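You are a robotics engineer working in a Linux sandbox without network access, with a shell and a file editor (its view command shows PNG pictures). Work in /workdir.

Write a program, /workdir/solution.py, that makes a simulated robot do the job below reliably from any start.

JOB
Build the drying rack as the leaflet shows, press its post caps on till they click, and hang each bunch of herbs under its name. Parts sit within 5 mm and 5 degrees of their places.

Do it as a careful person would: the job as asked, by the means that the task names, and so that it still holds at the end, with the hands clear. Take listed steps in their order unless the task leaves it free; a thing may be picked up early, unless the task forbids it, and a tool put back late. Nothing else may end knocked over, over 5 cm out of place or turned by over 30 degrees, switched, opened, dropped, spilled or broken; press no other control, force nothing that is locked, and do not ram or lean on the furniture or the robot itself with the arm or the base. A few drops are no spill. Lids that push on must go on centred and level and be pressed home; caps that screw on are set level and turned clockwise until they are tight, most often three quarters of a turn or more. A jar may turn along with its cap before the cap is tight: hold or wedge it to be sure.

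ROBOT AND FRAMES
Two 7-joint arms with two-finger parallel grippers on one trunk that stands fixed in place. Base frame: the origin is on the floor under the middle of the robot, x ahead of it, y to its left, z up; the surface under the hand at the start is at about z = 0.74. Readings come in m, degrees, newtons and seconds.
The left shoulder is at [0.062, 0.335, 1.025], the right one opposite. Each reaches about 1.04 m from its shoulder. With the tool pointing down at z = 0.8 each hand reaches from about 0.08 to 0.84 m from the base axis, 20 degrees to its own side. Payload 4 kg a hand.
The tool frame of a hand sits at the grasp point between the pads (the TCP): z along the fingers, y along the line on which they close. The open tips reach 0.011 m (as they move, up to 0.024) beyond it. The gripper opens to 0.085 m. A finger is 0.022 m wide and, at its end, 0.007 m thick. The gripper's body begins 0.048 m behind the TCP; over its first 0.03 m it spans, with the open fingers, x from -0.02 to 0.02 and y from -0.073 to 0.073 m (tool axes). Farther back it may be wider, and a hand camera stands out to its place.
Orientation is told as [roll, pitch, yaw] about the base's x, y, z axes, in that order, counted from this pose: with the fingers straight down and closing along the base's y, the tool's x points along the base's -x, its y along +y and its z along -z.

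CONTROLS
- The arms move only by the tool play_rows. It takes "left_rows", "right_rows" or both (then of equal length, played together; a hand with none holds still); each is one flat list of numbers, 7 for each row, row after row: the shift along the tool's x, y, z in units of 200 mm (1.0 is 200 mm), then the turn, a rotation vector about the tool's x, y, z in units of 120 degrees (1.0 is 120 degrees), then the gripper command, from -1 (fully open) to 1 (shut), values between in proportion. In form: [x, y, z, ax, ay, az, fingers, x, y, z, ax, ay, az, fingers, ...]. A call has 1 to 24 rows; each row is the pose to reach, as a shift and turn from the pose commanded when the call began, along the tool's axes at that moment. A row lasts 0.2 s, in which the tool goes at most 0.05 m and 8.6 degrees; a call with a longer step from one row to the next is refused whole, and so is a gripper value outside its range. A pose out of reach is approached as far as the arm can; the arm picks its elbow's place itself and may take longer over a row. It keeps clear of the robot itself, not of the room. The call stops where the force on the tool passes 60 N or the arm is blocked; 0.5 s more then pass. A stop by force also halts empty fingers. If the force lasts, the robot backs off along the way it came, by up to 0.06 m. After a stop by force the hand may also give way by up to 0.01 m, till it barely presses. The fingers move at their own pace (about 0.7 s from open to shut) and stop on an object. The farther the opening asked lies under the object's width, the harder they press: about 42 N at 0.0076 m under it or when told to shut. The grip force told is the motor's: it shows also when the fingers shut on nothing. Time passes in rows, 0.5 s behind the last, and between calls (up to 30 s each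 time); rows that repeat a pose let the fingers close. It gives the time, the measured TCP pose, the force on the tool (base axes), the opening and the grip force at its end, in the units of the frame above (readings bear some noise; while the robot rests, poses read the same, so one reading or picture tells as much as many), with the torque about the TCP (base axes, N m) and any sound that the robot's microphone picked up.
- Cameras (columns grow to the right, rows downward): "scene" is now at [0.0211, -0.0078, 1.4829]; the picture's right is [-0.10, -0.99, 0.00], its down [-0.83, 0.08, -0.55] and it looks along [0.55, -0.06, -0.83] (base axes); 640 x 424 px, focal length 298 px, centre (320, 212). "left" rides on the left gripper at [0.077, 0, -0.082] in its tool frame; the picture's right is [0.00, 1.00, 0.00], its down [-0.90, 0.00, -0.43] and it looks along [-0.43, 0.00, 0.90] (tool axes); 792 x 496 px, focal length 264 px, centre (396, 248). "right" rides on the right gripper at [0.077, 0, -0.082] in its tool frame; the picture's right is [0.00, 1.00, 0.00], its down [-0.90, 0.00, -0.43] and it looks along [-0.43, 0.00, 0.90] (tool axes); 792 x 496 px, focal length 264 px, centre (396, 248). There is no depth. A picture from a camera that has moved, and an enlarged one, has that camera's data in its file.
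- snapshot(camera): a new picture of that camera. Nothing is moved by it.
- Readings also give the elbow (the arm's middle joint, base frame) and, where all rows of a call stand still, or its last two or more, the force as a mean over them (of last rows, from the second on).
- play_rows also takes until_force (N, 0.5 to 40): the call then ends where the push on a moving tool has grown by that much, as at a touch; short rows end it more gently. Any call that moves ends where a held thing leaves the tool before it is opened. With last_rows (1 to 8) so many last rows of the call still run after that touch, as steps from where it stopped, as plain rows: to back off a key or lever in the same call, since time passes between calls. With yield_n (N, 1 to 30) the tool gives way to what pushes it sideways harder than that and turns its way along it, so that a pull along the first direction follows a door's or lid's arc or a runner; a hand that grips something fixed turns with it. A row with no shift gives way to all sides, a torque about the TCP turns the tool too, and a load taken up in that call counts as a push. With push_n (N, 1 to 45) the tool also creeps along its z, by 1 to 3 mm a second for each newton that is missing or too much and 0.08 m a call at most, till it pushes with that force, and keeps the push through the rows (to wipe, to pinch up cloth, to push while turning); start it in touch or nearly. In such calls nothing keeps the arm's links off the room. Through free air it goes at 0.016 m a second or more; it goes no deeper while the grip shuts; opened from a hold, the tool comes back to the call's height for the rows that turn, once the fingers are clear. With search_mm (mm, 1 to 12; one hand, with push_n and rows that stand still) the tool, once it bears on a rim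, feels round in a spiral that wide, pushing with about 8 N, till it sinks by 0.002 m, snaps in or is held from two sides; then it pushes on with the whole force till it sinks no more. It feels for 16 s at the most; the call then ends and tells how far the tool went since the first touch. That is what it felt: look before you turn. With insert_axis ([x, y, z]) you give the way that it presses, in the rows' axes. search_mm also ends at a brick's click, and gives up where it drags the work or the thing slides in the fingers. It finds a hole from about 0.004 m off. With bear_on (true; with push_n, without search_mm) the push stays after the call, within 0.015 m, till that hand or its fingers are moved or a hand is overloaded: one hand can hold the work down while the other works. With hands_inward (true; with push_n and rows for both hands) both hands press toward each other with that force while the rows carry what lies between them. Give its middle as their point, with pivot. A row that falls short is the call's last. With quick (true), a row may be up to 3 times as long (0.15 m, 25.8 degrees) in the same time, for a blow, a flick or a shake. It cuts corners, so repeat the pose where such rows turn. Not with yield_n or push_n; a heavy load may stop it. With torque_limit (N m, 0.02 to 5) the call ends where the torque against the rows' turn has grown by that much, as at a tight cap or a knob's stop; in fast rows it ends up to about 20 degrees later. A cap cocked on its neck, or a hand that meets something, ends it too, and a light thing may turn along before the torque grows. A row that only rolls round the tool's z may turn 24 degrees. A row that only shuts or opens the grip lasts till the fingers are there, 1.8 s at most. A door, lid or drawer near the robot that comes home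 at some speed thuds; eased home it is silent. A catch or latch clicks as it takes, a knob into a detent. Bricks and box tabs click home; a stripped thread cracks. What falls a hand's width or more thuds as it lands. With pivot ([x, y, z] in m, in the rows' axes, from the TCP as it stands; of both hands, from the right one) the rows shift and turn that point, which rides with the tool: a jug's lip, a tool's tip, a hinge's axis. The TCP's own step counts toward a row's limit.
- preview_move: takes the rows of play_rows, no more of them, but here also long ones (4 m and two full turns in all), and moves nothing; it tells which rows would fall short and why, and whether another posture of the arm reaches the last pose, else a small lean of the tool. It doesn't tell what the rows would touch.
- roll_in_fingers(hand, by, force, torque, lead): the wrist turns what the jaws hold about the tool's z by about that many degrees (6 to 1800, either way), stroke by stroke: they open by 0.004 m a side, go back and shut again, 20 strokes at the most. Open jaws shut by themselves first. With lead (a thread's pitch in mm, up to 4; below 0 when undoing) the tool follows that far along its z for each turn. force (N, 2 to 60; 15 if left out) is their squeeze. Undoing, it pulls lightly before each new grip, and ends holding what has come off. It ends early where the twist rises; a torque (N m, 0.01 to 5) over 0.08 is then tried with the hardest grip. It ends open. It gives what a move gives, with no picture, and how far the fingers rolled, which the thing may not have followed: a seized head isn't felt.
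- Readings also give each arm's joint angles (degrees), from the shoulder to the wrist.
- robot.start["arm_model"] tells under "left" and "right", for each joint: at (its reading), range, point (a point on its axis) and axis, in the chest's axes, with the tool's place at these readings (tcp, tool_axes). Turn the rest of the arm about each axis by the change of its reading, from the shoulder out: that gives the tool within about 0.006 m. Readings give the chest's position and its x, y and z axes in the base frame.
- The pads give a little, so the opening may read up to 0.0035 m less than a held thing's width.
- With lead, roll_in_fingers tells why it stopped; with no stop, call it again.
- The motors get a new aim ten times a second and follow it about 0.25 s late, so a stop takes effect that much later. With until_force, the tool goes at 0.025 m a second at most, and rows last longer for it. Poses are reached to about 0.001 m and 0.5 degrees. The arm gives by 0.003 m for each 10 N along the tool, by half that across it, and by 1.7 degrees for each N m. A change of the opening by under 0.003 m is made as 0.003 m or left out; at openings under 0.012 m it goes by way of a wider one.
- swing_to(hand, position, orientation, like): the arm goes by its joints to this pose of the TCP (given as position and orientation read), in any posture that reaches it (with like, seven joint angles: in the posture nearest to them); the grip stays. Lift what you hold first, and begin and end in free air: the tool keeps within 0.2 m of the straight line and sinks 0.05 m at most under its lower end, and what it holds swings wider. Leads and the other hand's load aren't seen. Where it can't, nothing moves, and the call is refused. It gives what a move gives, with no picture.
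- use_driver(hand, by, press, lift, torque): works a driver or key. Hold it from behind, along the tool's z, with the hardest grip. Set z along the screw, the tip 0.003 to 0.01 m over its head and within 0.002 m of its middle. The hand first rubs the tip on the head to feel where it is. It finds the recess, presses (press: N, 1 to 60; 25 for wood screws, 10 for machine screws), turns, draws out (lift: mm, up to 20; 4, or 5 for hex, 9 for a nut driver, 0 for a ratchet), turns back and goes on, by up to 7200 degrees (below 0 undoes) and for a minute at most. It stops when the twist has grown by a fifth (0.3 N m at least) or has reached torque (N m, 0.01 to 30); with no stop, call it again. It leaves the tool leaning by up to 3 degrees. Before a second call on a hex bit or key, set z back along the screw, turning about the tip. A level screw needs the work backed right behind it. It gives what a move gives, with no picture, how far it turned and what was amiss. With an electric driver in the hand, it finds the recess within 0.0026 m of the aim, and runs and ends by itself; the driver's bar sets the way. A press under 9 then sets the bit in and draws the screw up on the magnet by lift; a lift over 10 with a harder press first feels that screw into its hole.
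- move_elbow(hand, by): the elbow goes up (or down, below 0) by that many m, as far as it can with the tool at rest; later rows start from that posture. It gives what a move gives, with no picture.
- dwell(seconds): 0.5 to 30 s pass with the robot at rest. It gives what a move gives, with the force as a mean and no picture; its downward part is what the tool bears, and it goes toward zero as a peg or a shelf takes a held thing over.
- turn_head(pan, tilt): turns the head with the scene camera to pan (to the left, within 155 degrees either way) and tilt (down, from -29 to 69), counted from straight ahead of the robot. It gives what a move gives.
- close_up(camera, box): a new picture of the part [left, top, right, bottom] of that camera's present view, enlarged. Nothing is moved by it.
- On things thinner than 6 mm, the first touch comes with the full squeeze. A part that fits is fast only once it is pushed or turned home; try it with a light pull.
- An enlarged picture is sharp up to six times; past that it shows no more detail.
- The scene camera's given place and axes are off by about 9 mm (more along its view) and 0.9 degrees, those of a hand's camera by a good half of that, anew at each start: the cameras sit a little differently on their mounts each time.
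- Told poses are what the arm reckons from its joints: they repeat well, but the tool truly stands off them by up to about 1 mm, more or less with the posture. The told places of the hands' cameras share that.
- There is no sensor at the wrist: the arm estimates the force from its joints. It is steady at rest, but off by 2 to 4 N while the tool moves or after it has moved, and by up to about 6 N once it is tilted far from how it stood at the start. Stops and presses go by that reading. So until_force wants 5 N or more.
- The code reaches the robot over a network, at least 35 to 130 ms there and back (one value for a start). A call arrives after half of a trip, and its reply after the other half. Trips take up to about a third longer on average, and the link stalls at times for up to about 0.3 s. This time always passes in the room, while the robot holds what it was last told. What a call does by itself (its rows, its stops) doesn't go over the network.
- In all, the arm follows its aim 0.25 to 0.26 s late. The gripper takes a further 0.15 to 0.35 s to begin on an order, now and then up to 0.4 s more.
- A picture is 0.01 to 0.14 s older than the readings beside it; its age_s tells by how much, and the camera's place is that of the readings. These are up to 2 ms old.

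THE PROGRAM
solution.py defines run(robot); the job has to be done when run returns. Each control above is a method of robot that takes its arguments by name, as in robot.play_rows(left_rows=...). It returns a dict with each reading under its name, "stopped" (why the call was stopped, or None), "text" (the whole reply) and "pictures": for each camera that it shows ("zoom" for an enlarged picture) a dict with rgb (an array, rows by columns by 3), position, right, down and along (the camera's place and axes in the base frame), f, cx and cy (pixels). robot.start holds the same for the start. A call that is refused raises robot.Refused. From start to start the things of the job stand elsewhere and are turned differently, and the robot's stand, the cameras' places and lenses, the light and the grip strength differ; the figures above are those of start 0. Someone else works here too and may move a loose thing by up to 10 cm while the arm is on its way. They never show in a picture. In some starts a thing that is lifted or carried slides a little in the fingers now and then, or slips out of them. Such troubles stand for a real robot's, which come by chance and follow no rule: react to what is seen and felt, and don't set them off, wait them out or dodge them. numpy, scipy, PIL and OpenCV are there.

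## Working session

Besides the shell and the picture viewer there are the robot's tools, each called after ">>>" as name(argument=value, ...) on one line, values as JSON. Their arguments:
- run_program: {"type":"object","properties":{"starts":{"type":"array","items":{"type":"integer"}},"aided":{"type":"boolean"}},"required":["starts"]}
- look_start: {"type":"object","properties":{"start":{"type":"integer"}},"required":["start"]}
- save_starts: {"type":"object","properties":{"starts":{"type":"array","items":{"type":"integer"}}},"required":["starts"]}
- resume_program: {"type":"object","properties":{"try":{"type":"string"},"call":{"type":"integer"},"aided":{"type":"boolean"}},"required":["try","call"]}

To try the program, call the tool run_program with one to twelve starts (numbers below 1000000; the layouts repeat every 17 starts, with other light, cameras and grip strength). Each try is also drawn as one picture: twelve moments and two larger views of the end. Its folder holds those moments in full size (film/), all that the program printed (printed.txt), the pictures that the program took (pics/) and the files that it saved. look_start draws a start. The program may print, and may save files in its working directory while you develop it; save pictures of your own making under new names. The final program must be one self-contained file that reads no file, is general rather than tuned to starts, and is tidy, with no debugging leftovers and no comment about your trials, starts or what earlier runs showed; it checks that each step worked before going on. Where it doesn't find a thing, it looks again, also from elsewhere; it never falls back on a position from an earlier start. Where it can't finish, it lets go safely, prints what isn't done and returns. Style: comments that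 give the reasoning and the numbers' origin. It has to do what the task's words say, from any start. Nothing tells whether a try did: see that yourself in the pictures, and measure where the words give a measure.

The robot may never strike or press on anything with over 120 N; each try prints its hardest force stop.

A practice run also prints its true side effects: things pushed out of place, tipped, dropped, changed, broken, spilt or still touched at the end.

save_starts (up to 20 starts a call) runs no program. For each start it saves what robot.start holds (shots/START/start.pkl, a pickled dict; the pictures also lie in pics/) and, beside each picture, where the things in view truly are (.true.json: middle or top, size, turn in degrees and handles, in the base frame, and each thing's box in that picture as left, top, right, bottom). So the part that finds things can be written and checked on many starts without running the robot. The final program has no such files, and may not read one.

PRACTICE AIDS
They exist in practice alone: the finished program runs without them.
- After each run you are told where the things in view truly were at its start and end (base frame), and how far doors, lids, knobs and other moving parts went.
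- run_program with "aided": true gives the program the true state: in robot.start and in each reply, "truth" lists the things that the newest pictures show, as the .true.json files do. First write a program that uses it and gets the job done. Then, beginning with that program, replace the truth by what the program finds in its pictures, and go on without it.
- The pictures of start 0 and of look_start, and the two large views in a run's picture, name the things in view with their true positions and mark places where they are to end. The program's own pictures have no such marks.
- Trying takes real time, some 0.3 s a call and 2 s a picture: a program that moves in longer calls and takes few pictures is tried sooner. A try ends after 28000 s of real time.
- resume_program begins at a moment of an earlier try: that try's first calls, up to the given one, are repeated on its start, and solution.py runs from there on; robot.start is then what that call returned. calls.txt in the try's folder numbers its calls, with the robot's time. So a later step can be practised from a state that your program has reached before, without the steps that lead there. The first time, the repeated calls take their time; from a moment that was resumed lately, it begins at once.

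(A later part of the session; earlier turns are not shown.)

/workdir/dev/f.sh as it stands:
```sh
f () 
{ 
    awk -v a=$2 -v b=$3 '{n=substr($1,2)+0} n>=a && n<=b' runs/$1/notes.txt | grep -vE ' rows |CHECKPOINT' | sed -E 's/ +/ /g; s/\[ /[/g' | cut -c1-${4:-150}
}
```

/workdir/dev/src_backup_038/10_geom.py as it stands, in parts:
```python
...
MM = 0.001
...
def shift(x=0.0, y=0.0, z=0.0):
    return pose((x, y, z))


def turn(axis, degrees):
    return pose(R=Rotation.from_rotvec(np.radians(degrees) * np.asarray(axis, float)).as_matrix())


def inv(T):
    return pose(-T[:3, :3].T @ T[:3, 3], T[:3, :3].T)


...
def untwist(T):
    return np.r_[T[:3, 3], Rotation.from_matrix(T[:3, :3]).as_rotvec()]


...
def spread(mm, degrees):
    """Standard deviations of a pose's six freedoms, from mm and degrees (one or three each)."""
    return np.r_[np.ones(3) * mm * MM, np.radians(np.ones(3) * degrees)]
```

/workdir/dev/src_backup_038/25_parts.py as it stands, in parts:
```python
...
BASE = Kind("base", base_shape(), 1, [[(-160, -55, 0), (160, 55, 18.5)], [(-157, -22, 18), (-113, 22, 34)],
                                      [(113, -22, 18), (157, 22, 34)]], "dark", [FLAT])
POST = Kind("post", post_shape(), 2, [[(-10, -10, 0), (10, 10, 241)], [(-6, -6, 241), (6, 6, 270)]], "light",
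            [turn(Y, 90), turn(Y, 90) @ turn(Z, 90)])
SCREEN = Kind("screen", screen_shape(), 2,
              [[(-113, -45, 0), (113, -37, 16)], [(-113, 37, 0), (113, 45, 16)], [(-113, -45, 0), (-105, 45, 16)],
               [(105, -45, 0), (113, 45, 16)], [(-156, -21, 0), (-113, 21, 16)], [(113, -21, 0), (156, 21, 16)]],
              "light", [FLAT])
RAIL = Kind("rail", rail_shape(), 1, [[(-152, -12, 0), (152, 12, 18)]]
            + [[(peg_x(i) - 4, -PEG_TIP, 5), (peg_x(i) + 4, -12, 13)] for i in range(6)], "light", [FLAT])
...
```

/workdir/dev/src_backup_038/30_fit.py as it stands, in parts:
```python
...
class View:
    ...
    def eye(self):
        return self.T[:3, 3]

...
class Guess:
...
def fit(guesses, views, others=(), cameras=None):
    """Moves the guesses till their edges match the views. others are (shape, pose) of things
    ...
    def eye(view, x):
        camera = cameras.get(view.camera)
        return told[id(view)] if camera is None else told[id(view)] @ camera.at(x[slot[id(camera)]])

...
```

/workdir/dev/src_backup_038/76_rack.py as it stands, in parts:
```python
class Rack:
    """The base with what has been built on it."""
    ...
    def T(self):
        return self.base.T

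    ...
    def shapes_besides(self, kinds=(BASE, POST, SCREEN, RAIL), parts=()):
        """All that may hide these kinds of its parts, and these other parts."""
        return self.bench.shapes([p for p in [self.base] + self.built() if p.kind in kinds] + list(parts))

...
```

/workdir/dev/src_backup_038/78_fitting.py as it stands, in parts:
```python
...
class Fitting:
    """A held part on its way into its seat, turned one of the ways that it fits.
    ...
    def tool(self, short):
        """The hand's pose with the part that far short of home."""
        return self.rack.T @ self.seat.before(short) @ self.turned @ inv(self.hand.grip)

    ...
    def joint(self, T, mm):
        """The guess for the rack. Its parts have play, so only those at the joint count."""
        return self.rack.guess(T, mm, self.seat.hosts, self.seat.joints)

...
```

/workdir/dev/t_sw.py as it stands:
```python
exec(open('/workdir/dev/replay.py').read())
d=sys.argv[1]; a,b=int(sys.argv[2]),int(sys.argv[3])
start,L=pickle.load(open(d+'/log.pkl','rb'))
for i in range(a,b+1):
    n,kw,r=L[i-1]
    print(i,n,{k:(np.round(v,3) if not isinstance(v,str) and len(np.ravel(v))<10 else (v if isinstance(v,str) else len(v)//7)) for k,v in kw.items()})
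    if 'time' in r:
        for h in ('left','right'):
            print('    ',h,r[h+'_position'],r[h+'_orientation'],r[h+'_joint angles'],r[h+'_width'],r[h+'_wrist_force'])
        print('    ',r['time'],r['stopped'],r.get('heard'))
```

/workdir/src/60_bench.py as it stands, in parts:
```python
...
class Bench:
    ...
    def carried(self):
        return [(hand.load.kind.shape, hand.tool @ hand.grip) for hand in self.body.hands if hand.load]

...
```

```bash
cd /workdir; . dev/f.sh; f 038_start148 310 345 200; echo ......; f 038_start148 505 535 200
```

```text
[315 668s] watch 26 [0.9 -0.05 -0.43]
[316 668s] rack 0 0.62 494 [0.06 -0.44 -0.55 -0.17 -0.09 -0.75]
[318 668s] shifted 58.86 71.73
[318 668s] measure 2 0.74 0.83 156 [0.6 -0.28 -0.84 0.01 0.05 -0.1 ] [-0.97 4.94 -0.32 -0.03 -0.02 -0.47] [-0.62 -3.51 0.6 ]
[322 677s] measure 2 0.74 0.82 184 [-0.22 -0.04 -0.09 0.06 0.23 -0.12] [-0.06 -0.03 -0.27 -0.01 0.12 -0.14] [-0.77 -3.48 0.65]
[322 677s] aim 12.0 [0.75 -0.16 1. ]
[326 682s] measure 2 0.74 0.84 200 [-0.14 -0.01 0.08 -0.51 0.08 0.32] [-0.03 0.18 -0.49 0.08 0.02 -0.01] [-0.68 -3.62 0.79]
[326 682s] aim 4.0 [0.2 -0.18 0.6 ]
[329 689s] pushed 33.0 33.36 [-7.2 -1.1 1.2]
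[331 689s] measure 2 0.76 0.64 191 [-0.29 0.15 0.63 0.65 -0.34 -0.02] [-0.17 1.6 -0.8 -0.62 -0.13 -0.19] [-0.86 -3.18 0.84]
[331 689s] reach 35.0 35.88 [35.53 -4.94 -1.17]
[333 697s] pushed -2.0 -1.78 [-7.4 -2.2 6.9]
[335 697s] measure 2 0.74 0.3 132 [0.75 -0.16 -0.96 -0.45 -0.43 0.02] [-0.42 -1.49 0.94 0.61 -0.07 -0.02] [-0.68 -3.39 0.79]
[336 703s] TROUBLE the rack is not where it stood
[341 720s] rack 0 0.64 512 [-0.37 -4.25 0.97 0.9 -0.14 0.26]
......
[508 1043s] measure 2 0.71 0.84 49 [0.03 0.01 0.01 -0.05 0.03 -0.01] [0.05 0.03 0.45 -0. 0.01 -0.06] [-2.3 0.44 -1.99]
[508 1043s] aim 4.0 [-0.7 -1.03 0.55 -0.63 -1.04 0.77]
[512 1048s] measure 2 0.7 0.75 51 [-0.15 0.01 0.02 0. -0. 0. ] [-0.18 -0.05 0.23 0. -0.01 0.02] [-2.28 0.44 -2.11]
[512 1048s] aim 4.0 [0.28 0.02 -0.12 0.49 -0.01 0.17]
[515 1060s] pushed 126.0 126.02 [1.2 -1.3 0.4]
[517 1060s] measure 2 0.64 0.57 47 [-0.09 0.02 0.49 0.29 0. 0.05] [0.04 -0.25 -0.06 -0. 0.02 -0.04] [-2.39 0.48 -2.12]
[517 1060s] reach 128.0 125.52 [-0.5 -0.36 -125.52 -0.36 -0.38 -125.37]
[520 1070s] pushed -2.0 4.08 [1.5 -1.9 1. ]
[522 1070s] measure 2 0.42 0.68 38 [-0.17 0.1 7.17 -0.79 0.18 -0.47] [0.14 -0.12 -0.1 0. -0.02 0.09] [-2.55 0.52 -2.29]
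[524 1081s] TROUBLE the screen can't be made out in the fingers
[527 1095s] watch 61 [0.48 0.76 -0.44]
[528 1095s] rack 0 0.68 498 [2.21 2.6 0.2 0.13 -0.05 0.16]
[530 1095s] shifted 59.82 72.43
[530 1095s] measure 2 0.65 0.73 84 [0.02 -0.06 6.33 3.19 0.16 0.29] [1.1 0.44 0.02 0. 0.03 0.12] [-1.18 1.19 -1.6 ]
[534 1105s] measure 2 0.66 0.75 65 [0.02 0.01 0.23 -0.07 0.03 -0.04] [-0.06 -0.12 -0.06 0. -0.05 0.03] [-1.04 1.17 -1.69]
[534 1105s] aim 12.0 [-0.69 -0.18 -0.47 -0.83 -0.16 0.01]
```

```bash
cd /workdir; . dev/f.sh; f 038_start148 336 400 170 | grep -v "^\[.*\] \(aim\|shifted\)" | head -60; ls runs/038_start148 | grep fit_03[3-9] | tr '\n' ' '
```

```text
[336 703s] TROUBLE the rack is not where it stood
[341 720s] rack 0 0.64 512 [-0.37 -4.25 0.97 0.9 -0.14 0.26]
[346 742s] watch 26 [0.9 -0.05 -0.44]
[347 742s] rack 0 0.59 494 [0.41 -0.07 0.82 -0.14 0.18 0.22]
[349 742s] measure 2 0.74 0.75 142 [0.63 -0.07 -0.35 -0.2 1.16 -0.14] [0.64 1.79 1.44 -0.12 0.14 -0.14] [-0.18 -2.09 0.84]
[353 748s] measure 2 0.74 0.81 186 [-0.67 0.02 0.5 0.01 0.24 0.01] [0.2 0.11 -0.11 0. 0.1 0.01] [0.1 -2.19 0.88]
[358 754s] measure 2 0.75 0.81 201 [0.13 -0.07 -0.29 0. 0.03 -0.09] [0.11 -0.37 1.33 -0.05 -0.12 0.22] [1.15 -2.51 2.69]
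[363 759s] measure 2 0.76 0.8 201 [0.08 -0.01 -0.11 -0.14 0.02 0. ] [-0.02 0.12 -0.03 -0. 0. -0. ] [1.13 -2.61 2.65]
[367 767s] pushed 33.0 33.15 [-2.1 0.9 0.4]
[369 767s] measure 2 0.79 0.56 198 [0.14 0.06 -0.29 0.24 0.33 0.17] [-0.23 2.04 -1.07 -0.76 -0.03 -0.16] [1.05 -2.29 2.8 ]
[369 767s] reach 35.0 36.39 [36.03 -5.14 0.17]
[371 775s] pushed -2.0 -1.93 [-5.3 0.7 1.6]
[373 775s] measure 2 0.64 0.33 142 [-0.14 0.04 0.62 -0.72 1. -0.2 ] [0.03 -0.57 -0.09 0.62 0.07 0.15] [1.25 -2.44 2.71]
[374 780s] TROUBLE the rack is not where it stood
[379 796s] rack 0 0.67 507 [-0.24 -1.56 -1.98 0.65 -0.01 -0.05]
[379 796s] aside key 5 3.74 [0.5 -0.36 0.74]
[388 822s] confirm key 0.97 0.94 117 [-0.44 0.43 -0.09 -0.06 -0.02 -0.26]
[388 822s] fill the upper left key left 3.32 [0.5 -0.36 0.74]
[394 842s] confirm key 0.95 0.91 128 [0.12 -1.82 -0.35 -0.02 0.03 -0.18]
[398 850s] took key 20.0 26.3 [-2.1 -1.7 -1.5]
[399 850s] confirm key 0.94 0.88 113 [-0.42 1.32 0.35 -0.08 0. 0.12]
fit_0331.jpg fit_0335.jpg fit_0341.jpg fit_0347.jpg fit_0349.jpg fit_0353.jpg fit_0358.jpg fit_0363.jpg fit_0369.jpg fit_0373.jpg fit_0379.jpg 
```

View /workdir/runs/038_start148/fit_0335.jpg

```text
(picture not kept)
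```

```bash
cd /workdir; ls dev; cat dev/replay.py; cat src/30_fit.py | sed -n 1,140p
```

```text
b.sh
ba.pkl
ba.py
ba2.py
ba3.py
build.py
cmp_b.py
cmp_m.py
e1.py
e2.py
e3.py
ed.py
f.sh
hook1.py
hook2.py
load.py
mid.sh
mini.py
models0.py
mont.py
n.sh
names.py
o.sh
old_fit.py
old_shape.py
ortho.py
pad.py
pic.py
replay.py
s1.pkl
s10.pkl
s12.pkl
s13.pkl
s7.pkl
s9.pkl
show.py
src_backup_013
src_backup_016
src_backup_020
src_backup_023
src_backup_026
src_backup_027
src_backup_030
src_backup_036
src_backup_038
state.py
states.txt
stats.py
t_as.py
t_as2.py
t_att.py
t_b.py
t_c.py
t_cap.py
t_cf.py
t_cf2.py
t_e.py
t_e2.py
t_e3.py
t_elbow.py
t_felt.py
t_h.py
t_holds.py
t_hole.py
t_hole2.py
t_k.py
t_k2.py
t_k3.py
t_key.py
t_kin.py
t_l.py
t_lab.py
t_m.py
t_map.py
t_p2.py
t_pad.py
t_pad2.py
t_pad3.py
t_pad4.py
t_pad5.py
t_park.py
t_plan.py
t_pr.py
t_reach.py
t_sim.py
t_slip.py
t_st.py
t_sv.py
t_sw.py
t_w.py
t_way.py
t_why.py
tail.py
truth.py
x_survey.py
exec(open('/workdir/dev/load.py').read())
import os
def note(*a): print(*[round(float(x),2) if isinstance(x,(float,np.floating)) else x for x in a],flush=True)
class End(Exception): pass
def load_run(d):
    start,L=pickle.load(open(d+'/log.pkl','rb'))
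    for k,p in start['pictures'].items(): p['rgb']=cv2.imread(f'{d}/pics/000_{k}.png')[:,:,::-1]
    files=[f for f in sorted(glob.glob(d+'/pics/*.png'),key=lambda f:(int(f.split('/')[-1].split('_')[0]),f)) if '/000_' not in f]; i=0
    for n,kw,r in L:
        for p in r.get('pictures',{}).values(): p['file']=files[i]; i+=1
    return start,L
class Replay:
    class Refused(Exception): pass
    def __init__(s,d): s.start,s.L=load_run(d); s.i=0
    def __getattr__(s,name):
        def f(**kw):
            if s.i>=len(s.L): raise End('log ends')
            n,k,r=s.L[s.i]; s.i+=1
            if n!=name: raise End(f'call {s.i}: {name} but log has {n}')
            if 'refused' in r: raise s.Refused(r['refused'])
            r=dict(r); r['pictures']={a:dict(p,rgb=cv2.imread(p['file'])[:,:,::-1]) for a,p in r['pictures'].items()}
            return r
        return f
def all_views(d):
    """every picture of a run as a View, with the body's state at that moment"""
    R=Replay(d); body=Body(R); out=[]
    for n,kw,r in R.L:
        if 'refused' in r: R.i+=1; continue
        if n in('snapshot','close_up'):
            cam=body.scene if kw['camera']=='scene' else body.hands[kw['camera']=='right'].camera
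            rep=body.call(n); p=list(rep['pictures'].values())[0]
            if cam.hand: cam.hand.tool=camera_pose(p)@inv(cam.told)
            v=View(cam,p,np.eye(4),cam.blocked()); v.tool=cam.hand.tool if cam.hand else None; v.width=cam.hand.width if cam.hand else None; v.call=R.i; out.append(v)
        else: body.call(n)
    return body,out
def pictures_of(d):
    """call number -> picture (with rgb), also for resumed runs"""
    start,L=pickle.load(open(d+'/log.pkl','rb'))
    files=sorted(glob.glob(d+'/pics/*.png'),key=lambda f:(int(f.split('/')[-1].split('_')[0]),f)); n=sum(len(r.get('pictures',{})) for _,_,r in L); files=files[len(files)-n:]
    base=int(open(d+'/printed.txt').read().split("'base': ")[1].split(',')[0].split('}')[0]) if "'base'" in open(d+'/printed.txt').read() else 0
    pics={}; i=0
    for k,(n,kw,r) in enumerate(L):
        for p in r.get('pictures',{}).values():
            p['file']=files[i]; p['camera']=kw.get('camera'); pics[k+base+1]=p; i+=1
    return pics
def view_of(b,p):
    p['rgb']=cv2.imread(p['file'])[:,:,::-1]
    cam=b.body.scene if p['camera']=='scene' else b.hands[p['camera']=='right'].camera
    v=View(cam,p,cam.mount); v.tool=camera_pose(p)@inv(cam.told); return v
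# ---------------------------------------------------------------- pictures and edge fitting

def camera_pose(picture):
    axes = np.array([picture["right"], picture["down"], picture["along"]]).T
    return pose(picture["position"], Rotation.from_matrix(axes).as_matrix())


def unblocked(points, eye):
    return np.zeros(len(points), bool)


class View:
    """A picture with its camera. mount corrects the camera's told place; blocked tells which
    points the robot itself hides."""

    def __init__(self, camera, picture, mount=np.eye(4), blocked=unblocked):
        self.camera, self.blocked = camera, blocked
        self.T = camera_pose(picture) @ mount
        self.f, self.centre = picture["f"], np.array([picture["cx"], picture["cy"]]) - 0.5
        self.smooth = cv2.GaussianBlur(np.asarray(picture["rgb"], np.float32), (0, 0), 0.7)
        self.size = np.array(self.smooth.shape[1::-1])
        self.tones = self.things = self.wood = None  # maps of the picture that tones() makes when asked

    @property
    def eye(self):
        return self.T[:3, 3]

    def project(self, points, T=None):
        """Pixels and depths of points, for the camera at T if given."""
        c = apply(inv(self.T if T is None else T), points)
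        return self.f * c[..., :2] / np.maximum(c[..., 2:], 1e-3) + self.centre, c[..., 2]

    def shows(self, points, border=3):
        uv, depth = self.project(points)
        seen = (depth > 0.03) & (uv > border).all(-1) & (uv < self.size - 1 - border).all(-1)
        seen[seen] = ~self.blocked(points[seen], self.eye)
        return seen

    def at(self, image, uv):
        """Values of an image of this view at any array of pixels."""
        flat = uv.reshape(-1, 2).astype(np.float32)
        count = len(flat)
        flat = np.resize(flat, (count // 1000 + 1, 1000, 2))  # OpenCV limits a map's sides
        values = cv2.remap(image, flat, None, cv2.INTER_LINEAR, borderMode=cv2.BORDER_REPLICATE)
        return values.reshape(flat.size // 2, -1)[:count].reshape(uv.shape[:-1] + image.shape[2:])


class Edges:
    """Short pieces of a shape's visible edges in one view, each with the picture's edge
    strength along a line across it, out to reach (m at the part) on either side."""

    STEPS = 41  # samples on each line

    def __init__(self, view, shape, T, reach, others=(), keep=None):
        self.view = view
        eye = apply(inv(T), view.eye)
        a, b = shape.edges(eye)
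        # Pieces of about 10 pixels, but 2 to 8 mm: long enough to average the grain away.
        piece = np.clip(10 * np.linalg.norm((a + b) / 2 - eye, axis=1) / view.f, 2 * MM, 8 * MM)
        counts = np.maximum(1, np.linalg.norm(b - a, axis=1) // piece).astype(int)
        edge = np.repeat(np.arange(len(a)), counts)
        part = np.concatenate([(np.arange(n) + 0.5) / n for n in counts])
        half = ((b - a) / counts[:, None] * 0.35)[edge]
        points = a[edge] + part[:, None] * (b - a)[edge]
        if keep is not None:
            points, half = points[keep(points)], half[keep(points)]
        world = apply(T, points)
        seen = view.shows(world, 6)
        seen[seen] = ~hidden(shape.boxes, (points + 1.2 * MM * unit(eye - points))[seen], eye, 0.25 * MM)
        for other, place in others:
            near = apply(inv(place), world[seen] + 1.2 * MM * unit(view.eye - world[seen]))
            seen[seen] = ~hidden(other.boxes, near, apply(inv(place), view.eye))
        uv, depth = view.project(world)
        along = view.project(apply(T, points + half))[0] - uv
        seen &= np.linalg.norm(along, axis=1) > 0.14 * view.f * np.linalg.norm(half, axis=1) / np.abs(depth)
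        self.points, self.uv, along = points[seen], uv[seen], along[seen]
        self.normal = unit(along)[:, ::-1] * (1, -1)
        self.pixel = depth[seen] / view.f  # size of a pixel at each piece, m
        self.step = np.maximum(reach / self.pixel / (self.STEPS // 2), 0.25)  # pixels
        self.strength = self.profiles(along) if seen.any() else np.zeros((0, self.STEPS))

    def profiles(self, along):
        offsets = np.arange(self.STEPS) - self.STEPS // 2
        line = self.uv[:, None] + (self.step[:, None] * offsets)[..., None] * self.normal[:, None]
        gap = (np.maximum(self.step, 1.0)[:, None] * self.normal)[:, None]
        ahead, behind = (sum(self.view.at(self.view.smooth, line + t * along[:, None] + side)
                             for t in np.linspace(-1, 1, 5)) / 5 for side in (gap, -gap))
        # Taken relative to the light about it, an edge is as strong in the shade as in the sun.
        r, g, b = ((ahead - behind) / (ahead.mean(1, keepdims=True) + 14)).transpose(2, 0, 1)
        return np.sqrt(((r + g + b) / 3) ** 2 + (r - b) ** 2 + (g - (r + b) / 2) ** 2)

    def offsets(self, T, camera):
        """Where the pieces fall on their lines (pixels) for these poses of part and camera."""
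        uv = self.view.project(apply(T, self.points), camera)[0]
        return np.sum((uv - self.uv) * self.normal, axis=1)

    def nearest(self, offsets, width):
        """The edge that best suits each piece, as an offset, with a weight from 0 to 1. Strong
        edges count more, and those further off than width (m) less."""
        g = self.strength
        mid = g[:, 1:-1]
        peak = (mid > g[:, :-2]) & (mid >= g[:, 2:])
        fine = 0.5 * (g[:, :-2] - g[:, 2:]) / np.minimum(g[:, :-2] - 2 * mid + g[:, 2:], -1e-6)
        place = (np.arange(1, self.STEPS - 1) - self.STEPS // 2 + np.clip(fine, -1, 1)) * self.step[:, None]
        width = np.maximum(width / self.pixel, 0.7)[:, None]
        worth = peak * mid ** 2 / (mid ** 2 + 0.12 ** 2) / (1 + ((place - offsets[:, None]) / width) ** 2) ** 2
        best = worth.argmax(1)[:, None]
        return np.take_along_axis(place, best, 1)[:, 0], np.take_along_axis(worth, best, 1)[:, 0]

    @property
    def noise(self):
        """Scatter of a measured edge in pixels: a third of a pixel, and 0.15 mm for its easing."""
        return np.hypot(0.35, 0.15 * MM / self.pixel)


def slopes(function, count):
    """Derivatives at zero of a function of so many small numbers."""
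    value = function(np.zeros(count))
    return np.array([function(1e-5 * e) - value for e in np.eye(count)]).T / 1e-5


def best_offset(edges, J, sigma):
    """Searches the range that sigma allows for the change of pose that lays most pieces on
    edges. Plain descent would settle on whichever edge happens to be next."""
    rng = np.random.default_rng(0)
    strength = np.vstack([e.strength for e in edges]).astype(np.float32)
    rows = np.arange(0, len(J), 1 + len(J) // 500)
    strength = strength / (strength + 0.2)
    J = (J / np.concatenate([e.step for e in edges])[:, None])[rows]
    best = np.zeros(len(sigma))
    for scale, blur in ((1.0, 2.0), (0.4, 1.3), (0.15, 0.8)):
        smooth = cv2.GaussianBlur(strength, (13, 1), blur, borderType=cv2.BORDER_CONSTANT)
        tries = best + np.vstack([0 * best, rng.normal(size=(1200, len(sigma))) * sigma * scale])
        index = np.clip(np.rint(tries @ J.T).astype(int) + Edges.STEPS // 2, 0, Edges.STEPS - 1)
        score = smooth[rows, index].mean(1) * (1 - 0.01 * np.sum((tries / sigma) ** 2, axis=1))
        best = tries[score.argmax()]
    return best


class Guess:
```

```bash
cd /workdir; sed -n 140,240p src/30_fit.py; cat dev/t_m.py; grep -c "" runs/038_start148/notes.txt; grep CHECKPOINT runs/038_start148/notes.txt | sed -n 10,22p; grep -h TROUBLE runs/03[5-8]_*/notes.txt | sed 's/^\[[^]]*\] //' | sort | uniq -c | sort -rn
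```

```text
class Guess:
    """A pose that fit() may improve: T may be off by sigma along and about the axes of frame.
    With a shape it is a part's pose, and keep may choose the edges to go by. Without one it is
    the correction of a camera's place, in the camera's own axes."""

    def __init__(self, shape, T, sigma, frame, keep=None):
        self.shape, self.T, self.sigma, self.frame, self.keep = shape, T, np.maximum(sigma, 1e-6), frame, keep
        self.shown = 0    # how many pieces of its edges are in view
        self.share = 0.0  # of these, how many were found where the pose puts them
        self.score = 0.0  # the same as a sum, to choose between poses that show more or fewer edges

    def at(self, x):
        return self.frame @ twist(x) @ inv(self.frame) @ self.T

    def reach(self):
        """How far its edges may lie from where they are expected."""
        points = 0.7 * Z[None] if self.shape is None else apply(self.T, self.shape.edges(Z)[0])
        if self.keep is not None:
            points = points[self.keep(apply(inv(self.T), points))]
        lever = np.linalg.norm(apply(inv(self.frame), points), axis=1).max(initial=0)
        return 2.5 * max(self.sigma[:3].max(), lever * self.sigma[3:].max())


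def fit(guesses, views, others=(), cameras=None):
    """Moves the guesses till their edges match the views. others are (shape, pose) of things
    that may hide them; cameras maps a camera to the guess of its correction."""
    cameras = cameras or {}
    unknowns = list(guesses) + list(cameras.values())
    slot = {id(u): slice(6 * i, 6 * i + 6) for i, u in enumerate(unknowns)}
    sigma = np.concatenate([u.sigma for u in unknowns])
    x = np.zeros(len(sigma))
    told = {id(v): v.T for v in views}

    def eye(view, x):
        camera = cameras.get(view.camera)
        return told[id(view)] if camera is None else told[id(view)] @ camera.at(x[slot[id(camera)]])

    def offsets(guess, edges, x):
        return edges.offsets(guess.at(x[slot[id(guess)]]), eye(edges.view, x))

    def measure(reach):
        """All edge pieces, with how each moves with the unknowns."""
        pieces, rows = [], []
        for view in views:
            view.T = eye(view, x)
            for g in guesses:
                rest = list(others) + [(o.shape, o.at(x[slot[id(o)]])) for o in guesses if o is not g]
                edges = Edges(view, g.shape, g.at(x[slot[id(g)]]), reach(g), rest, g.keep)
                if len(edges.uv):
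                    J = np.zeros((len(edges.uv), len(x)))
                    for u in filter(None, (g, cameras.get(view.camera))):
                        spot = np.eye(len(x))[slot[id(u)]]
                        J[:, slot[id(u)]] = slopes(lambda d: offsets(g, edges, x + d @ spot), 6)
                    pieces.append((g, edges))
                    rows.append(J)
        return pieces, np.vstack(rows or [np.zeros((0, len(x)))])

    def search(group, reach):
        pieces, J = measure(reach)
        for u in group:
            mine = np.abs(J[:, slot[id(u)]]).sum(1) > 0
            ends = np.cumsum([len(e.uv) for _, e in pieces])
            edges = [e for (_, e), end in zip(pieces, ends) if mine[end - 1]]
            if edges:
                x[slot[id(u)]] += best_offset(edges, J[mine][:, slot[id(u)]], u.sigma)

    loose = [c for c in cameras.values() if c.reach() > 3 * MM]
    if loose:
        search(loose, lambda g: min(max(c.reach() for c in loose), 45 * MM))
    search(guesses, lambda g: np.clip(g.reach(), 2 * MM, 20 * MM))
    found = {}
    for reach in (3 * MM, 1.5 * MM):
        pieces, J = measure(lambda g: reach)
        if not pieces:
            break
        noise = np.concatenate([e.noise for _, e in pieces])
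        for width in np.geomspace(reach / 3, 0.35 * MM, 4):
            now = [offsets(g, e, x) for g, e in pieces]
            found = {(id(g), id(e)): e.nearest(o, width) for (g, e), o in zip(pieces, now)}
            place, weight = np.hstack(list(found.values()))
            # Neighbouring pieces share their errors, so four count as one against the prior.
            w = weight / noise ** 2 / 4
            pull = J.T @ (w * (place - np.concatenate(now))) - x / sigma ** 2
            x += np.linalg.solve(J.T * w @ J + np.diag(sigma ** -2), pull)
    for view in views:
        view.T = eye(view, x)
    for u in unknowns:
        weights = np.concatenate([w for (owner, _), (_, w) in found.items() if owner == id(u)] or [[]])
        u.T, u.shown = u.at(x[slot[id(u)]]), len(weights)
        u.share, u.score = np.sum(weights > 0.25) / max(u.shown, 8), np.sum(weights - 0.3)


"""t_m.py run [from to]: replays the measurements of a run's fittings on the logged pictures"""
exec(open('/workdir/dev/replay.py').read())
import re
if os.environ.get('OLD'): exec(open('/workdir/dev/src_backup_026/78_fitting.py').read())
if os.environ.get('X'): exec(open(os.environ['X']).read())
d=sys.argv[1]; lo,hi=(int(a) for a in sys.argv[2:4]) if len(sys.argv)>2 else (0,9999)
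start,L=pickle.load(open(d+'/log.pkl','rb')); pics=pictures_of(d)
notes=[(int(l.split()[0][1:]),l.split()[2:]) for l in open(d+'/notes.txt') if re.match(r'\[\d+ \d+s\] ',l)]
class Feed:
    class Refused(Exception): pass
    def __getattr__(s,name):
        def f(camera,box=None):
            p=s.pics[camera]; p=dict(p,rgb=cv2.imread(p['file'])[:,:,::-1]); return {'pictures':{'zoom':p,camera:p}}
        return f
feed=Feed(); last={}
def note(*a):
    last[a[0]]=a
    if a[0]=='shifted': print('   ',*[np.round(x,1) for x in a[1:]])
def show(views,guesses,others=(),watcher=None,eye=None):
    last['g']=guesses; last['show']=(views,guesses,others,watcher,eye)
    if os.environ.get('PIC'):
        ims=[]
        for v in views:
            v=copy.copy(v)
            if v.camera is watcher: v.T=v.T@eye.T
            im=np.clip(255*(v.smooth[:,:,::-1]/255)**0.8,0,255).astype(np.uint8).copy()
            for g in guesses:
                e=Edges(v,g.shape,g.T,1.5*MM,[(o.shape,o.T) for o in guesses if o is not g]+list(others),g.keep)
                if len(e.uv):
                    for uv,ww in zip(e.uv,e.nearest(0*e.step,0.35*MM)[1]): cv2.circle(im,tuple(int(round(c*16)) for c in uv),16,(0,255,0) if ww>.25 else (0,0,255),-1,cv2.LINE_AA,4)
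            ims.append(im)
        cv2.imwrite(f'/tmp/fit_{n}.jpg',np.hstack(ims))
F=None; prev=''; state=None; pushed=0
for n,w in notes:
    if w[0]=='CHECKPOINT': state=n; F=None
    if w[0]=='measure' and lo<=n<=hi:
        k=int(w[1]); own=pics[n-k+1]
        if F is None:
            B=load_state(f'{d}/state_{state}.pkl',feed); hand=B.hands[own['camera']=='right']; seat=B.rack.undone()[0]
        B.body.reading=[r for _,_,r in L[:n] if 'time' in r][-1]
        for h in B.hands: h.tool=h.read_tool()
        first=F is None
        if first:
            F=min((Fitting(B.rack,hand,seat,t) for t in seat.turns),key=lambda f:stride(f.tool(seat.depth+0.04),hand.tool,0.01,5))
            F.watcher=hand.other.camera if k==2 else None
        feed.pics={pics[i]['camera']:pics[i] for i in range(n-k+1,n+1)}
        t=time.process_time(); res=''
        try: F.measure(2.0 if first or prev=='reach' else 1.5 if prev=='groped' else 0.7,pushed=max(0,before-F.short)*(F.way[2]>-0.5) if prev=='pushed' else 0)
        except Trouble as e: res=str(e)
        p,r=last['g']; m=last['measure']; before=F.short
        print(d[5:],n,seat.kind.name,k,'F' if first else prev[:4],'part',round(p.share,2),p.shown,'rack',round(r.share,2),r.shown,'score',round(p.score+r.score),'slip',np.round(m[5],1),'eye',np.round(m[7],1),'off',np.round(F.offsets().mean(0)@B.rack.T[:3,:3]/MM,1),round(time.process_time()-t,1),res,flush=True)
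    prev=w[0]
661
[257 529s] CHECKPOINT 4
[267 554s] CHECKPOINT 4
[300 621s] CHECKPOINT 5
[310 647s] CHECKPOINT 5
[336 703s] CHECKPOINT 5
[374 780s] CHECKPOINT 5
[388 822s] CHECKPOINT 5
[400 852s] CHECKPOINT 5
[428 900s] CHECKPOINT 6
[444 938s] CHECKPOINT 6
[452 951s] CHECKPOINT 6
[482 994s] CHECKPOINT 7
[492 1018s] CHECKPOINT 7
      9 TROUBLE the right arm finds no way
      9 TROUBLE no hand can get at the right cap
      7 TROUBLE the right post won't go home
      7 TROUBLE the cap does not lie as it seemed to
      4 TROUBLE the fingers met something on their way to the post
      3 TROUBLE the right arm was held up on its way
      3 TROUBLE the post slipped out of the right hand
      3 TROUBLE the post does not lie as it seemed to
      3 TROUBLE the key is not where it lay
      3 TROUBLE not found: key
      2 TROUBLE the screen does not lie as it seemed to
      2 TROUBLE the rail is not where it lay
      2 TROUBLE the rack is not where it stood
      2 TROUBLE the rack has been moved
      2 TROUBLE the bunch sits too askew in the fingers
      2 TROUBLE the bunch is not where it lay
      1 TROUBLE the screen can't be made out in the fingers
      1 TROUBLE the rail slipped out of the left hand
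      1 TROUBLE the post is not where it lay
      1 TROUBLE the key slipped out of the right hand
      1 TROUBLE the fingers met something on their way to the rail
      1 TROUBLE the cap slipped out of the left hand
      1 TROUBLE the cap is not where it lay
      1 TROUBLE the base is not where it lay
      1 TROUBLE not found: cap
```

```bash
cd /workdir; cat > /tmp/x1.py <<'E'
_og=Rack.guess
def _g(self,T,mm,kinds=(BASE, POST, SCREEN, RAIL),about=None):
    g=_og(self,T,mm,kinds,about)
    if about is not None: g.sigma[3:5]=np.radians(float(os.environ.get('TILT',0.15)))
    return g
Rack.guess=_g
E
for t in 0.15 0.5 1.0; do echo tilt $t; TILT=$t X=/tmp/x1.py timeout 250 python3 dev/t_m.py runs/038_start148 310 375 2>&1 | cut -c1-200; done
```

```text
tilt 0.15
    58.9 71.7
038_start148 318 key 2 F part 0.74 145 rack 0.83 156 score 70 slip [ 0.6 -0.3 -0.8  0.   0.1 -0.1] eye [-0.6 -3.5  0.6] off [-2.5 87.9  2. ] 8.8 
038_start148 322 key 2 meas part 0.74 155 rack 0.82 184 score 85 slip [-0.2 -0.  -0.1  0.1  0.2 -0.1] eye [-0.8 -3.5  0.7] off [ 0.1 54.8  1. ] 3.3 
038_start148 326 key 2 aim part 0.74 163 rack 0.84 200 score 95 slip [-0.1 -0.   0.1 -0.5  0.1  0.3] eye [-0.7 -3.6  0.8] off [ 0.1 46.2  0.6] 3.5 
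038_start148 331 key 2 push part 0.76 144 rack 0.64 191 score 60 slip [-0.3  0.1  0.6  0.7 -0.3 -0. ] eye [-0.9 -3.2  0.8] off [-0.4 35.9 -0.8] 2.2 
038_start148 335 key 2 push part 0.74 94 rack 0.3 132 score 12 slip [ 0.8 -0.2 -1.  -0.5 -0.4  0. ] eye [-0.7 -3.4  0.8] off [ 0.4  0.7 -1.9] 2.5 the rack is not where it stood
    47.6 60.7
038_start148 349 key 2 F part 0.71 144 rack 0.78 140 score 62 slip [ 0.6 -0.1 -0.2 -0.3  1.1 -0.1] eye [-0.2 -1.8  1. ] off [ 0.1 87.9  4.6] 8.6 
038_start148 353 key 2 meas part 0.75 156 rack 0.82 186 score 80 slip [-0.7  0.   0.5  0.1  0.3 -0. ] eye [ 0.1 -1.9  1. ] off [ 0.3 54.   1.4] 3.4 
038_start148 358 key 2 aim part 0.77 161 rack 0.81 200 score 83 slip [-0.1 -0.   0.   0.   0.  -0. ] eye [ 0.2 -2.   1.1] off [ 0.  45.9  0.8] 3.5 
038_start148 363 key 2 aim part 0.76 161 rack 0.82 200 score 93 slip [ 0.2 -0.1 -0.4 -0.2  0.  -0. ] eye [ 0.8 -2.2  1.8] off [-0.1 46.5 -0.3] 3.5 
038_start148 369 key 2 push part 0.81 143 rack 0.56 193 score 50 slip [-0.1  0.1  0.1  0.3  0.3  0.1] eye [ 0.6 -2.2  1.9] off [-0.3 36.7  0. ] 2.3 
038_start148 373 key 2 push part 0.75 85 rack 0.36 140 score 11 slip [-0.1  0.1  0.8 -0.1 -0.  -0.1] eye [ 0.9 -2.3  1.8] off [-0.1 -1.7  1. ] 2.6 
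tilt 0.5
    64.1 73.2
038_start148 318 key 2 F part 0.74 144 rack 0.84 158 score 76 slip [ 0.9 -0.3 -1.3  0.1  0.2 -0.2] eye [-0.4 -2.8  1.9] off [-2.4 87.2  2.3] 8.9 
038_start148 322 key 2 meas part 0.74 155 rack 0.86 183 score 87 slip [-0.4 -0.   0.2  0.   0.2 -0.1] eye [-0.5 -2.9  1.9] off [ 0.2 54.1  1.5] 3.3 
038_start148 326 key 2 aim part 0.76 164 rack 0.84 198 score 95 slip [-0.4  0.   0.5 -0.3  0.1  0.2] eye [-0.6 -2.9  1.9] off [ 0.3 45.   1.6] 3.4 
038_start148 331 key 2 push part 0.76 144 rack 0.89 194 score 93 slip [ 0.   0.1  0.1  0.6 -0.3 -0. ] eye [-0.6 -3.   2.1] off [-0.4 35.4 -0. ] 2.2 
038_start148 335 key 2 push part 0.67 84 rack 0.28 140 score 7 slip [ 0.2 -0.   0.1 -0.6 -0.5  0.1] eye [-0.8 -3.   2. ] off [ 0.4 -0.8 -1.2] 2.5 the rack is not where it stood
038_start148 349 key 2 F part 0.74 145 rack 0.81 141 score 66 slip [ 0.4 -0.   0.1 -0.1  0.9 -0.1] eye [ 0.1 -1.5  1.5] off [ 0.1 87.8  3.9] 4.5 
038_start148 353 key 2 meas part 0.75 156 rack 0.81 188 score 86 slip [-0.5 -0.   0.3 -0.   0.3 -0. ] eye [ 0.3 -1.7  1.5] off [ 0.2 54.3  0.4] 3.3 
038_start148 358 key 2 aim part 0.75 161 rack 0.84 198 score 91 slip [-0.4  0.1  0.5  0.1 -0.1  0. ] eye [ 0.1 -2.   1.5] off [-0.1 46.  -0.2] 3.4 
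038_start148 363 key 2 aim part 0.76 161 rack 0.86 197 score 95 slip [-0.  -0.   0.  -0.2 -0.   0. ] eye [ 0.2 -2.3  1.4] off [-0.2 46.7 -1.6] 3.4 
038_start148 369 key 2 push part 0.78 144 rack 0.86 190 score 95 slip [ 0.1  0.1 -0.3  0.3  0.3  0.1] eye [-0.1 -2.1  1.6] off [-0.3 36.4 -1.3] 2.3 
038_start148 373 key 2 push part 0.78 85 rack 0.34 140 score 13 slip [-0.1  0.1  0.6 -0.2 -0.1 -0. ] eye [ 0.2 -2.2  1.5] off [ 0.  -1.5 -1.4] 2.6 the rack is not where it stood
tilt 1.0
    56.8 67.1
038_start148 318 key 2 F part 0.76 144 rack 0.82 156 score 73 slip [ 1.  -0.3 -1.6  0.1  0.2 -0.2] eye [-0.8 -3.1 -0. ] off [-2.5 88.   2. ] 8.9 
038_start148 322 key 2 meas part 0.74 155 rack 0.84 182 score 84 slip [-0.4 -0.   0.1 -0.1  0.2 -0. ] eye [-0.9 -3.2  0.1] off [ 0.1 54.8  1.2] 3.3 
038_start148 326 key 2 aim part 0.77 163 rack 0.86 198 score 96 slip [-0.5  0.   0.7 -0.4  0.1  0.3] eye [-1.6 -2.8  1.3] off [ 0.2 45.1  0.4] 3.3 
038_start148 331 key 2 push part 0.78 145 rack 0.85 192 score 86 slip [ 0.5  0.  -0.3  0.2 -0.5  0.1] eye [-1.5 -2.5  1.5] off [-0.3 35.5 -1. ] 2.1 
038_start148 335 key 2 push part 0.71 85 rack 0.33 135 score 6 slip [ 0.  -0.1 -0.2 -0.3 -0.5  0. ] eye [-1.4 -2.6  1.6] off [ 0.4 -0.7 -2.5] 2.5 the rack is not where it stood
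038_start148 349 key 2 F part 0.75 145 rack 0.81 140 score 67 slip [ 0.5 -0.  -0.1 -0.1  0.9 -0.1] eye [ 0.5 -0.6  2.3] off [ 0.2 87.5  3.9] 4.8 
038_start148 353 key 2 meas part 0.77 156 rack 0.81 189 score 85 slip [-0.5 -0.   0.3 -0.1  0.3  0. ] eye [ 0.7 -1.   2.2] off [ 0.3 54.3  0.2] 3.5 
038_start148 358 key 2 aim part 0.75 161 rack 0.86 198 score 93 slip [-0.4  0.1  0.7  0.1 -0.2  0. ] eye [ 0.5 -1.3  2.2] off [-0.1 46.  -0.4] 3.7 
038_start148 363 key 2 aim part 0.73 161 rack 0.87 199 score 97 slip [-0.1 -0.   0.2 -0.1 -0.1 -0. ] eye [ 0.4 -1.7  2.1] off [-0.2 46.5 -1.8] 3.7 
038_start148 369 key 2 push part 0.76 144 rack 0.87 187 score 94 slip [ 0.2  0.1 -0.3  0.3  0.3  0.1] eye [ 0.2 -1.5  2.1] off [-0.3 36.3 -1.4] 2.4 
038_start148 373 key 2 push part 0.75 83 rack 0.29 138 score 8 slip [ 0.1  0.   0.2 -0.2 -0.2 -0.1] eye [ 0.5 -1.4  2.2] off [-0.  -1.2 -1.7] 2.8 the rack is not where it stood
```

```bash
cd /workdir; cat > /tmp/x2.py <<'E'
_om=Fitting.measure
def _m(self,mm,pushed=0.0):
    try: _om(self,mm,pushed)
    finally:
        if n in (335,373):
            views=self.views(self.hand.tool@self.hand.grip); others=self.rack.shapes_besides(self.seat.hosts)+self.rack.bench.carried()
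            res=[]
            for tilt in (-6,-4,-3,-2,-1,0,1,2,3):
              for dy in (-4,0,4,8,12):
                for yaw in (-3,0,3):
                  g=self.joint(self.rack.T,2.0); g.sigma[3:5]=np.radians(0.7)
                  g.T=g.T@shift(0,dy*MM)@turn(Z,yaw)@turn(X,tilt)
                  fit([g],[copy.copy(v) for v in views],others,{self.watcher:self.eye(self.drift)})
                  res.append((g.score,g.share,tilt,dy,yaw,untwist(inv(self.rack.T)@g.T)/spread(1,1)))
            for r in sorted(res,key=lambda r:-r[0])[:4]: print('    ',np.round(r[:5],2),np.round(r[5],1))
Fitting.measure=_m
E
X=/tmp/x2.py timeout 450 python3 dev/t_m.py runs/038_start148 310 375 2>&1 | cut -c1-160 | grep -A5 -B5 "33[5]\|373"; python3 dev/t_sw.py runs/038_start148 326 338 | cut -c1-220
```

```text
038_start148 331 key 2 push part 0.76 144 rack 0.64 191 score 60 slip [-0.3  0.1  0.6  0.7 -0.3 -0. ] eye [-0.9 -3.2  0.8] off [-0.4 35.9 -0.8] 2.2 
     [25.91  0.74 -2.    0.    0.  ] [ 0.  -0.5  2.6 -1.  -0.5  0.2]
     [25.84  0.75 -1.    4.    0.  ] [ 0.1  0.1  2.6 -0.8 -0.5  0.2]
     [25.54  0.73 -2.   -4.    0.  ] [ 0.  -0.7  2.6 -1.  -0.5  0.2]
     [25.12  0.77  0.    0.    0.  ] [ 0.1 -0.   2.7 -0.8 -0.5  0.2]
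038_start148 335 key 2 push part 0.74 94 rack 0.3 132 score 12 slip [ 0.8 -0.2 -1.  -0.5 -0.4  0. ] eye [-0.7 -3.4  0.8] off [ 0.4  0.7 -1.9] 10.7 the rack is n
    47.6 60.7
038_start148 349 key 2 F part 0.71 144 rack 0.78 140 score 62 slip [ 0.6 -0.1 -0.2 -0.3  1.1 -0.1] eye [-0.2 -1.8  1. ] off [ 0.1 87.9  4.6] 8.8 
038_start148 353 key 2 meas part 0.75 156 rack 0.82 186 score 80 slip [-0.7  0.   0.5  0.1  0.3 -0. ] eye [ 0.1 -1.9  1. ] off [ 0.3 54.   1.4] 3.3 
038_start148 358 key 2 aim part 0.77 161 rack 0.81 200 score 83 slip [-0.1 -0.   0.   0.   0.  -0. ] eye [ 0.2 -2.   1.1] off [ 0.  45.9  0.8] 3.4 
038_start148 363 key 2 aim part 0.76 161 rack 0.82 200 score 93 slip [ 0.2 -0.1 -0.4 -0.2  0.  -0. ] eye [ 0.8 -2.2  1.8] off [-0.1 46.5 -0.3] 3.3 
038_start148 369 key 2 push part 0.81 143 rack 0.56 193 score 50 slip [-0.1  0.1  0.1  0.3  0.3  0.1] eye [ 0.6 -2.2  1.9] off [-0.3 36.7  0. ] 2.2 
     [34.75  0.84 -2.   -4.    0.  ] [-1.5 -2.1 -0.2 -2.2  0.3  0.1]
     [34.46  0.81 -3.   -4.    0.  ] [-1.8 -2.2 -0.6 -2.3  0.5  0.1]
     [33.78  0.82 -4.   -4.    0.  ] [-1.9 -2.5 -1.7 -2.4  0.9  0. ]
     [31.31  0.81 -3.    0.    0.  ] [-0.3 -1.9  0.1 -2.2  0.1  0. ]
038_start148 373 key 2 push part 0.75 85 rack 0.36 140 score 11 slip [-0.1  0.1  0.8 -0.1 -0.  -0.1] eye [ 0.9 -2.3  1.8] off [-0.1 -1.7  1. ] 10.5 
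326 close_up {'camera': 'left', 'box': array([267, 142, 528, 305])}
327 play_rows {'right_rows': 2}
     left [0.5399, 0.3899, 0.9233] [64.6, 6.3, -165.8] [-36.2, 49.0, 5.6, 92.4, -60.0, 86.3, 63.1] 0.0848 [1.1, -3.0, 0.4]
     right [0.5286, 0.2371, 0.8592] [0.9, -30.2, -8.8] [48.0, 67.4, -44.7, 46.9, 72.7, 77.6, 84.8] 0.02 [-3.4, 1.2, -1.0]
     685.5 None None
328 play_rows {'right_rows': 2}
     left [0.5399, 0.39, 0.9233] [64.6, 6.2, -165.8] [-36.2, 49.0, 5.6, 92.4, -60.0, 86.3, 63.1] 0.0848 [1.1, -3.0, 0.3]
     right [0.5265, 0.2367, 0.8571] [0.9, -30.2, -8.8] [48.0, 67.3, -44.6, 47.6, 72.7, 77.4, 84.3] 0.02 [-2.1, -0.7, -0.4]
     686.5 None None
329 play_rows {'right_rows': 9, 'until_force': np.int64(7)}
     left [0.5398, 0.3899, 0.9233] [64.6, 6.3, -165.8] [-36.2, 49.0, 5.6, 92.4, -60.0, 86.3, 63.1] 0.0848 [1.2, -3.1, 0.2]
     right [0.5387, 0.2356, 0.8585] [0.9, -30.3, -8.9] [47.6, 67.8, -44.4, 45.7, 72.6, 77.3, 86.1] 0.02 [-7.2, -1.1, 1.2]
     688.9 None None
330 close_up {'camera': 'right', 'box': array([263, 217, 543, 392])}
331 close_up {'camera': 'left', 'box': array([271, 133, 526, 293])}
332 play_rows {'right_rows': 24, 'until_force': np.int64(7)}
     left [0.5398, 0.3899, 0.9233] [64.6, 6.3, -165.8] [-36.2, 49.0, 5.6, 92.4, -60.0, 86.3, 63.1] 0.0848 [1.1, -3.1, 0.3]
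     right [0.5736, 0.2295, 0.8584] [1.0, -30.3, -8.9] [46.4, 69.5, -43.9, 40.6, 72.1, 76.6, 91.3] 0.02 [-6.5, 0.2, 3.8]
     696.1 None None
333 play_rows {'right_rows': 2, 'until_force': np.int64(7)}
     left [0.5396, 0.3899, 0.9234] [64.6, 6.3, -165.8] [-36.2, 49.0, 5.6, 92.4, -60.0, 86.3, 63.1] 0.0848 [1.1, -3.1, 0.3]
     right [0.5746, 0.2308, 0.8581] [0.8, -30.3, -8.9] [46.7, 69.9, -43.8, 39.6, 72.0, 76.9, 91.9] 0.02 [-7.4, -2.2, 6.9]
     697.1 None None
334 close_up {'camera': 'right', 'box': array([263, 217, 543, 392])}
335 close_up {'camera': 'left', 'box': array([269,  94, 530, 258])}
336 play_rows {'right_rows': 18}
     left [0.5399, 0.39, 0.9233] [64.6, 6.3, -165.8] [-36.2, 49.0, 5.6, 92.4, -60.0, 86.3, 63.1] 0.0848 [1.1, -3.0, 0.4]
     right [0.4889, 0.2432, 0.8546] [0.9, -30.2, -8.8] [50.1, 66.0, -44.4, 51.7, 72.4, 77.9, 79.3] 0.02 [0.2, -0.2, -0.4]
     703.3 None None
337 play_rows {'right_rows': 18}
     left [0.5399, 0.3898, 0.9233] [64.6, 6.2, -165.8] [-36.2, 49.0, 5.6, 92.4, -60.0, 86.3, 63.1] 0.0848 [1.2, -2.6, 1.4]
     right [0.4476, -0.2431, 1.0379] [13.9, -18.4, -116.7] [1.8, 21.0, -38.3, 91.7, 33.0, 84.6, 19.1] 0.02 [-1.4, -0.5, 3.5]
     707.8 None None
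338 play_rows {'right_rows': 18}
     left [0.5399, 0.3899, 0.9233] [64.6, 6.2, -165.8] [-36.2, 49.0, 5.6, 92.4, -60.0, 86.3, 63.1] 0.0848 [1.4, -1.8, 0.2]
     right [0.3198, -0.5202, 1.0786] [-0.2, 0.1, 134.9] [-42.7, 1.9, -6.2, 98.6, 0.0, 79.4, -8.7] 0.02 [-1.7, 0.6, 0.2]
     712.0 None None
```

```bash
cd /workdir; python3 - <<'E'
import glob,re,numpy as np,collections
S=collections.defaultdict(list)
for f in sorted(glob.glob('runs/03[5-8]_*/notes.txt')):
    seat='';prev=''
    for l in open(f):
        w=l.split()
        if len(w)<3 or not l.startswith('['): continue
        if w[2]=='fill': seat=' '.join(w[4:]).split(' left ')[0] if 0 else [k for k in ('post','key','screen','rail','cap','bunch','lavender','marigold','mint','rose','chamomile','cornflower') if k in l][0]
        if w[2]=='measure' and prev.startswith('pushed'):
            S[seat,prev].append((float(w[5]),f[5:17],w[0][1:]))
        prev=w[2]+(' home' if w[2]=='pushed' and float(w[3])<1 else '')
for k,v in S.items():
    a=np.array([x[0] for x in v]); print(k,len(a),np.percentile(a,(0,2,10,50)).round(2),sorted(v)[:6] if k[0]=='key' else '')
E
```

```text
('post', 'pushed') 77 [0.51 0.53 0.57 0.63] 
('post', 'pushed home') 49 [0.54 0.56 0.59 0.64] 
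('key', 'pushed') 97 [0.49 0.56 0.7  0.84] [(0.49, '037_start139', '205'), (0.55, '038_start153', '231'), (0.56, '038_start148', '369'), (0.57, '037_start132', '326'), (0.58, '037_start133', '147'), (0.64, '038_start148', '331')]
('key', 'pushed home') 96 [0.3  0.46 0.56 0.73] [(0.3, '038_start148', '335'), (0.33, '038_start148', '373'), (0.48, '037_start132', '194'), (0.49, '037_start134', '195'), (0.55, '037_start140', '136'), (0.55, '038_start152', '163')]
('screen', 'pushed') 49 [0.55 0.57 0.58 0.68] 
('screen', 'pushed home') 47 [0.62 0.65 0.69 0.78] 
('rail', 'pushed') 23 [0.66 0.66 0.7  0.88] 
('rail', 'pushed home') 23 [0.63 0.63 0.65 0.72] 
('cap', 'pushed home') 45 [0.78 0.79 0.8  0.86] 
('bunch', 'pushed') 127 [0.63 0.69 0.72 0.8 ] 
('bunch', 'pushed home') 127 [0.65 0.7  0.74 0.8 ] 
```

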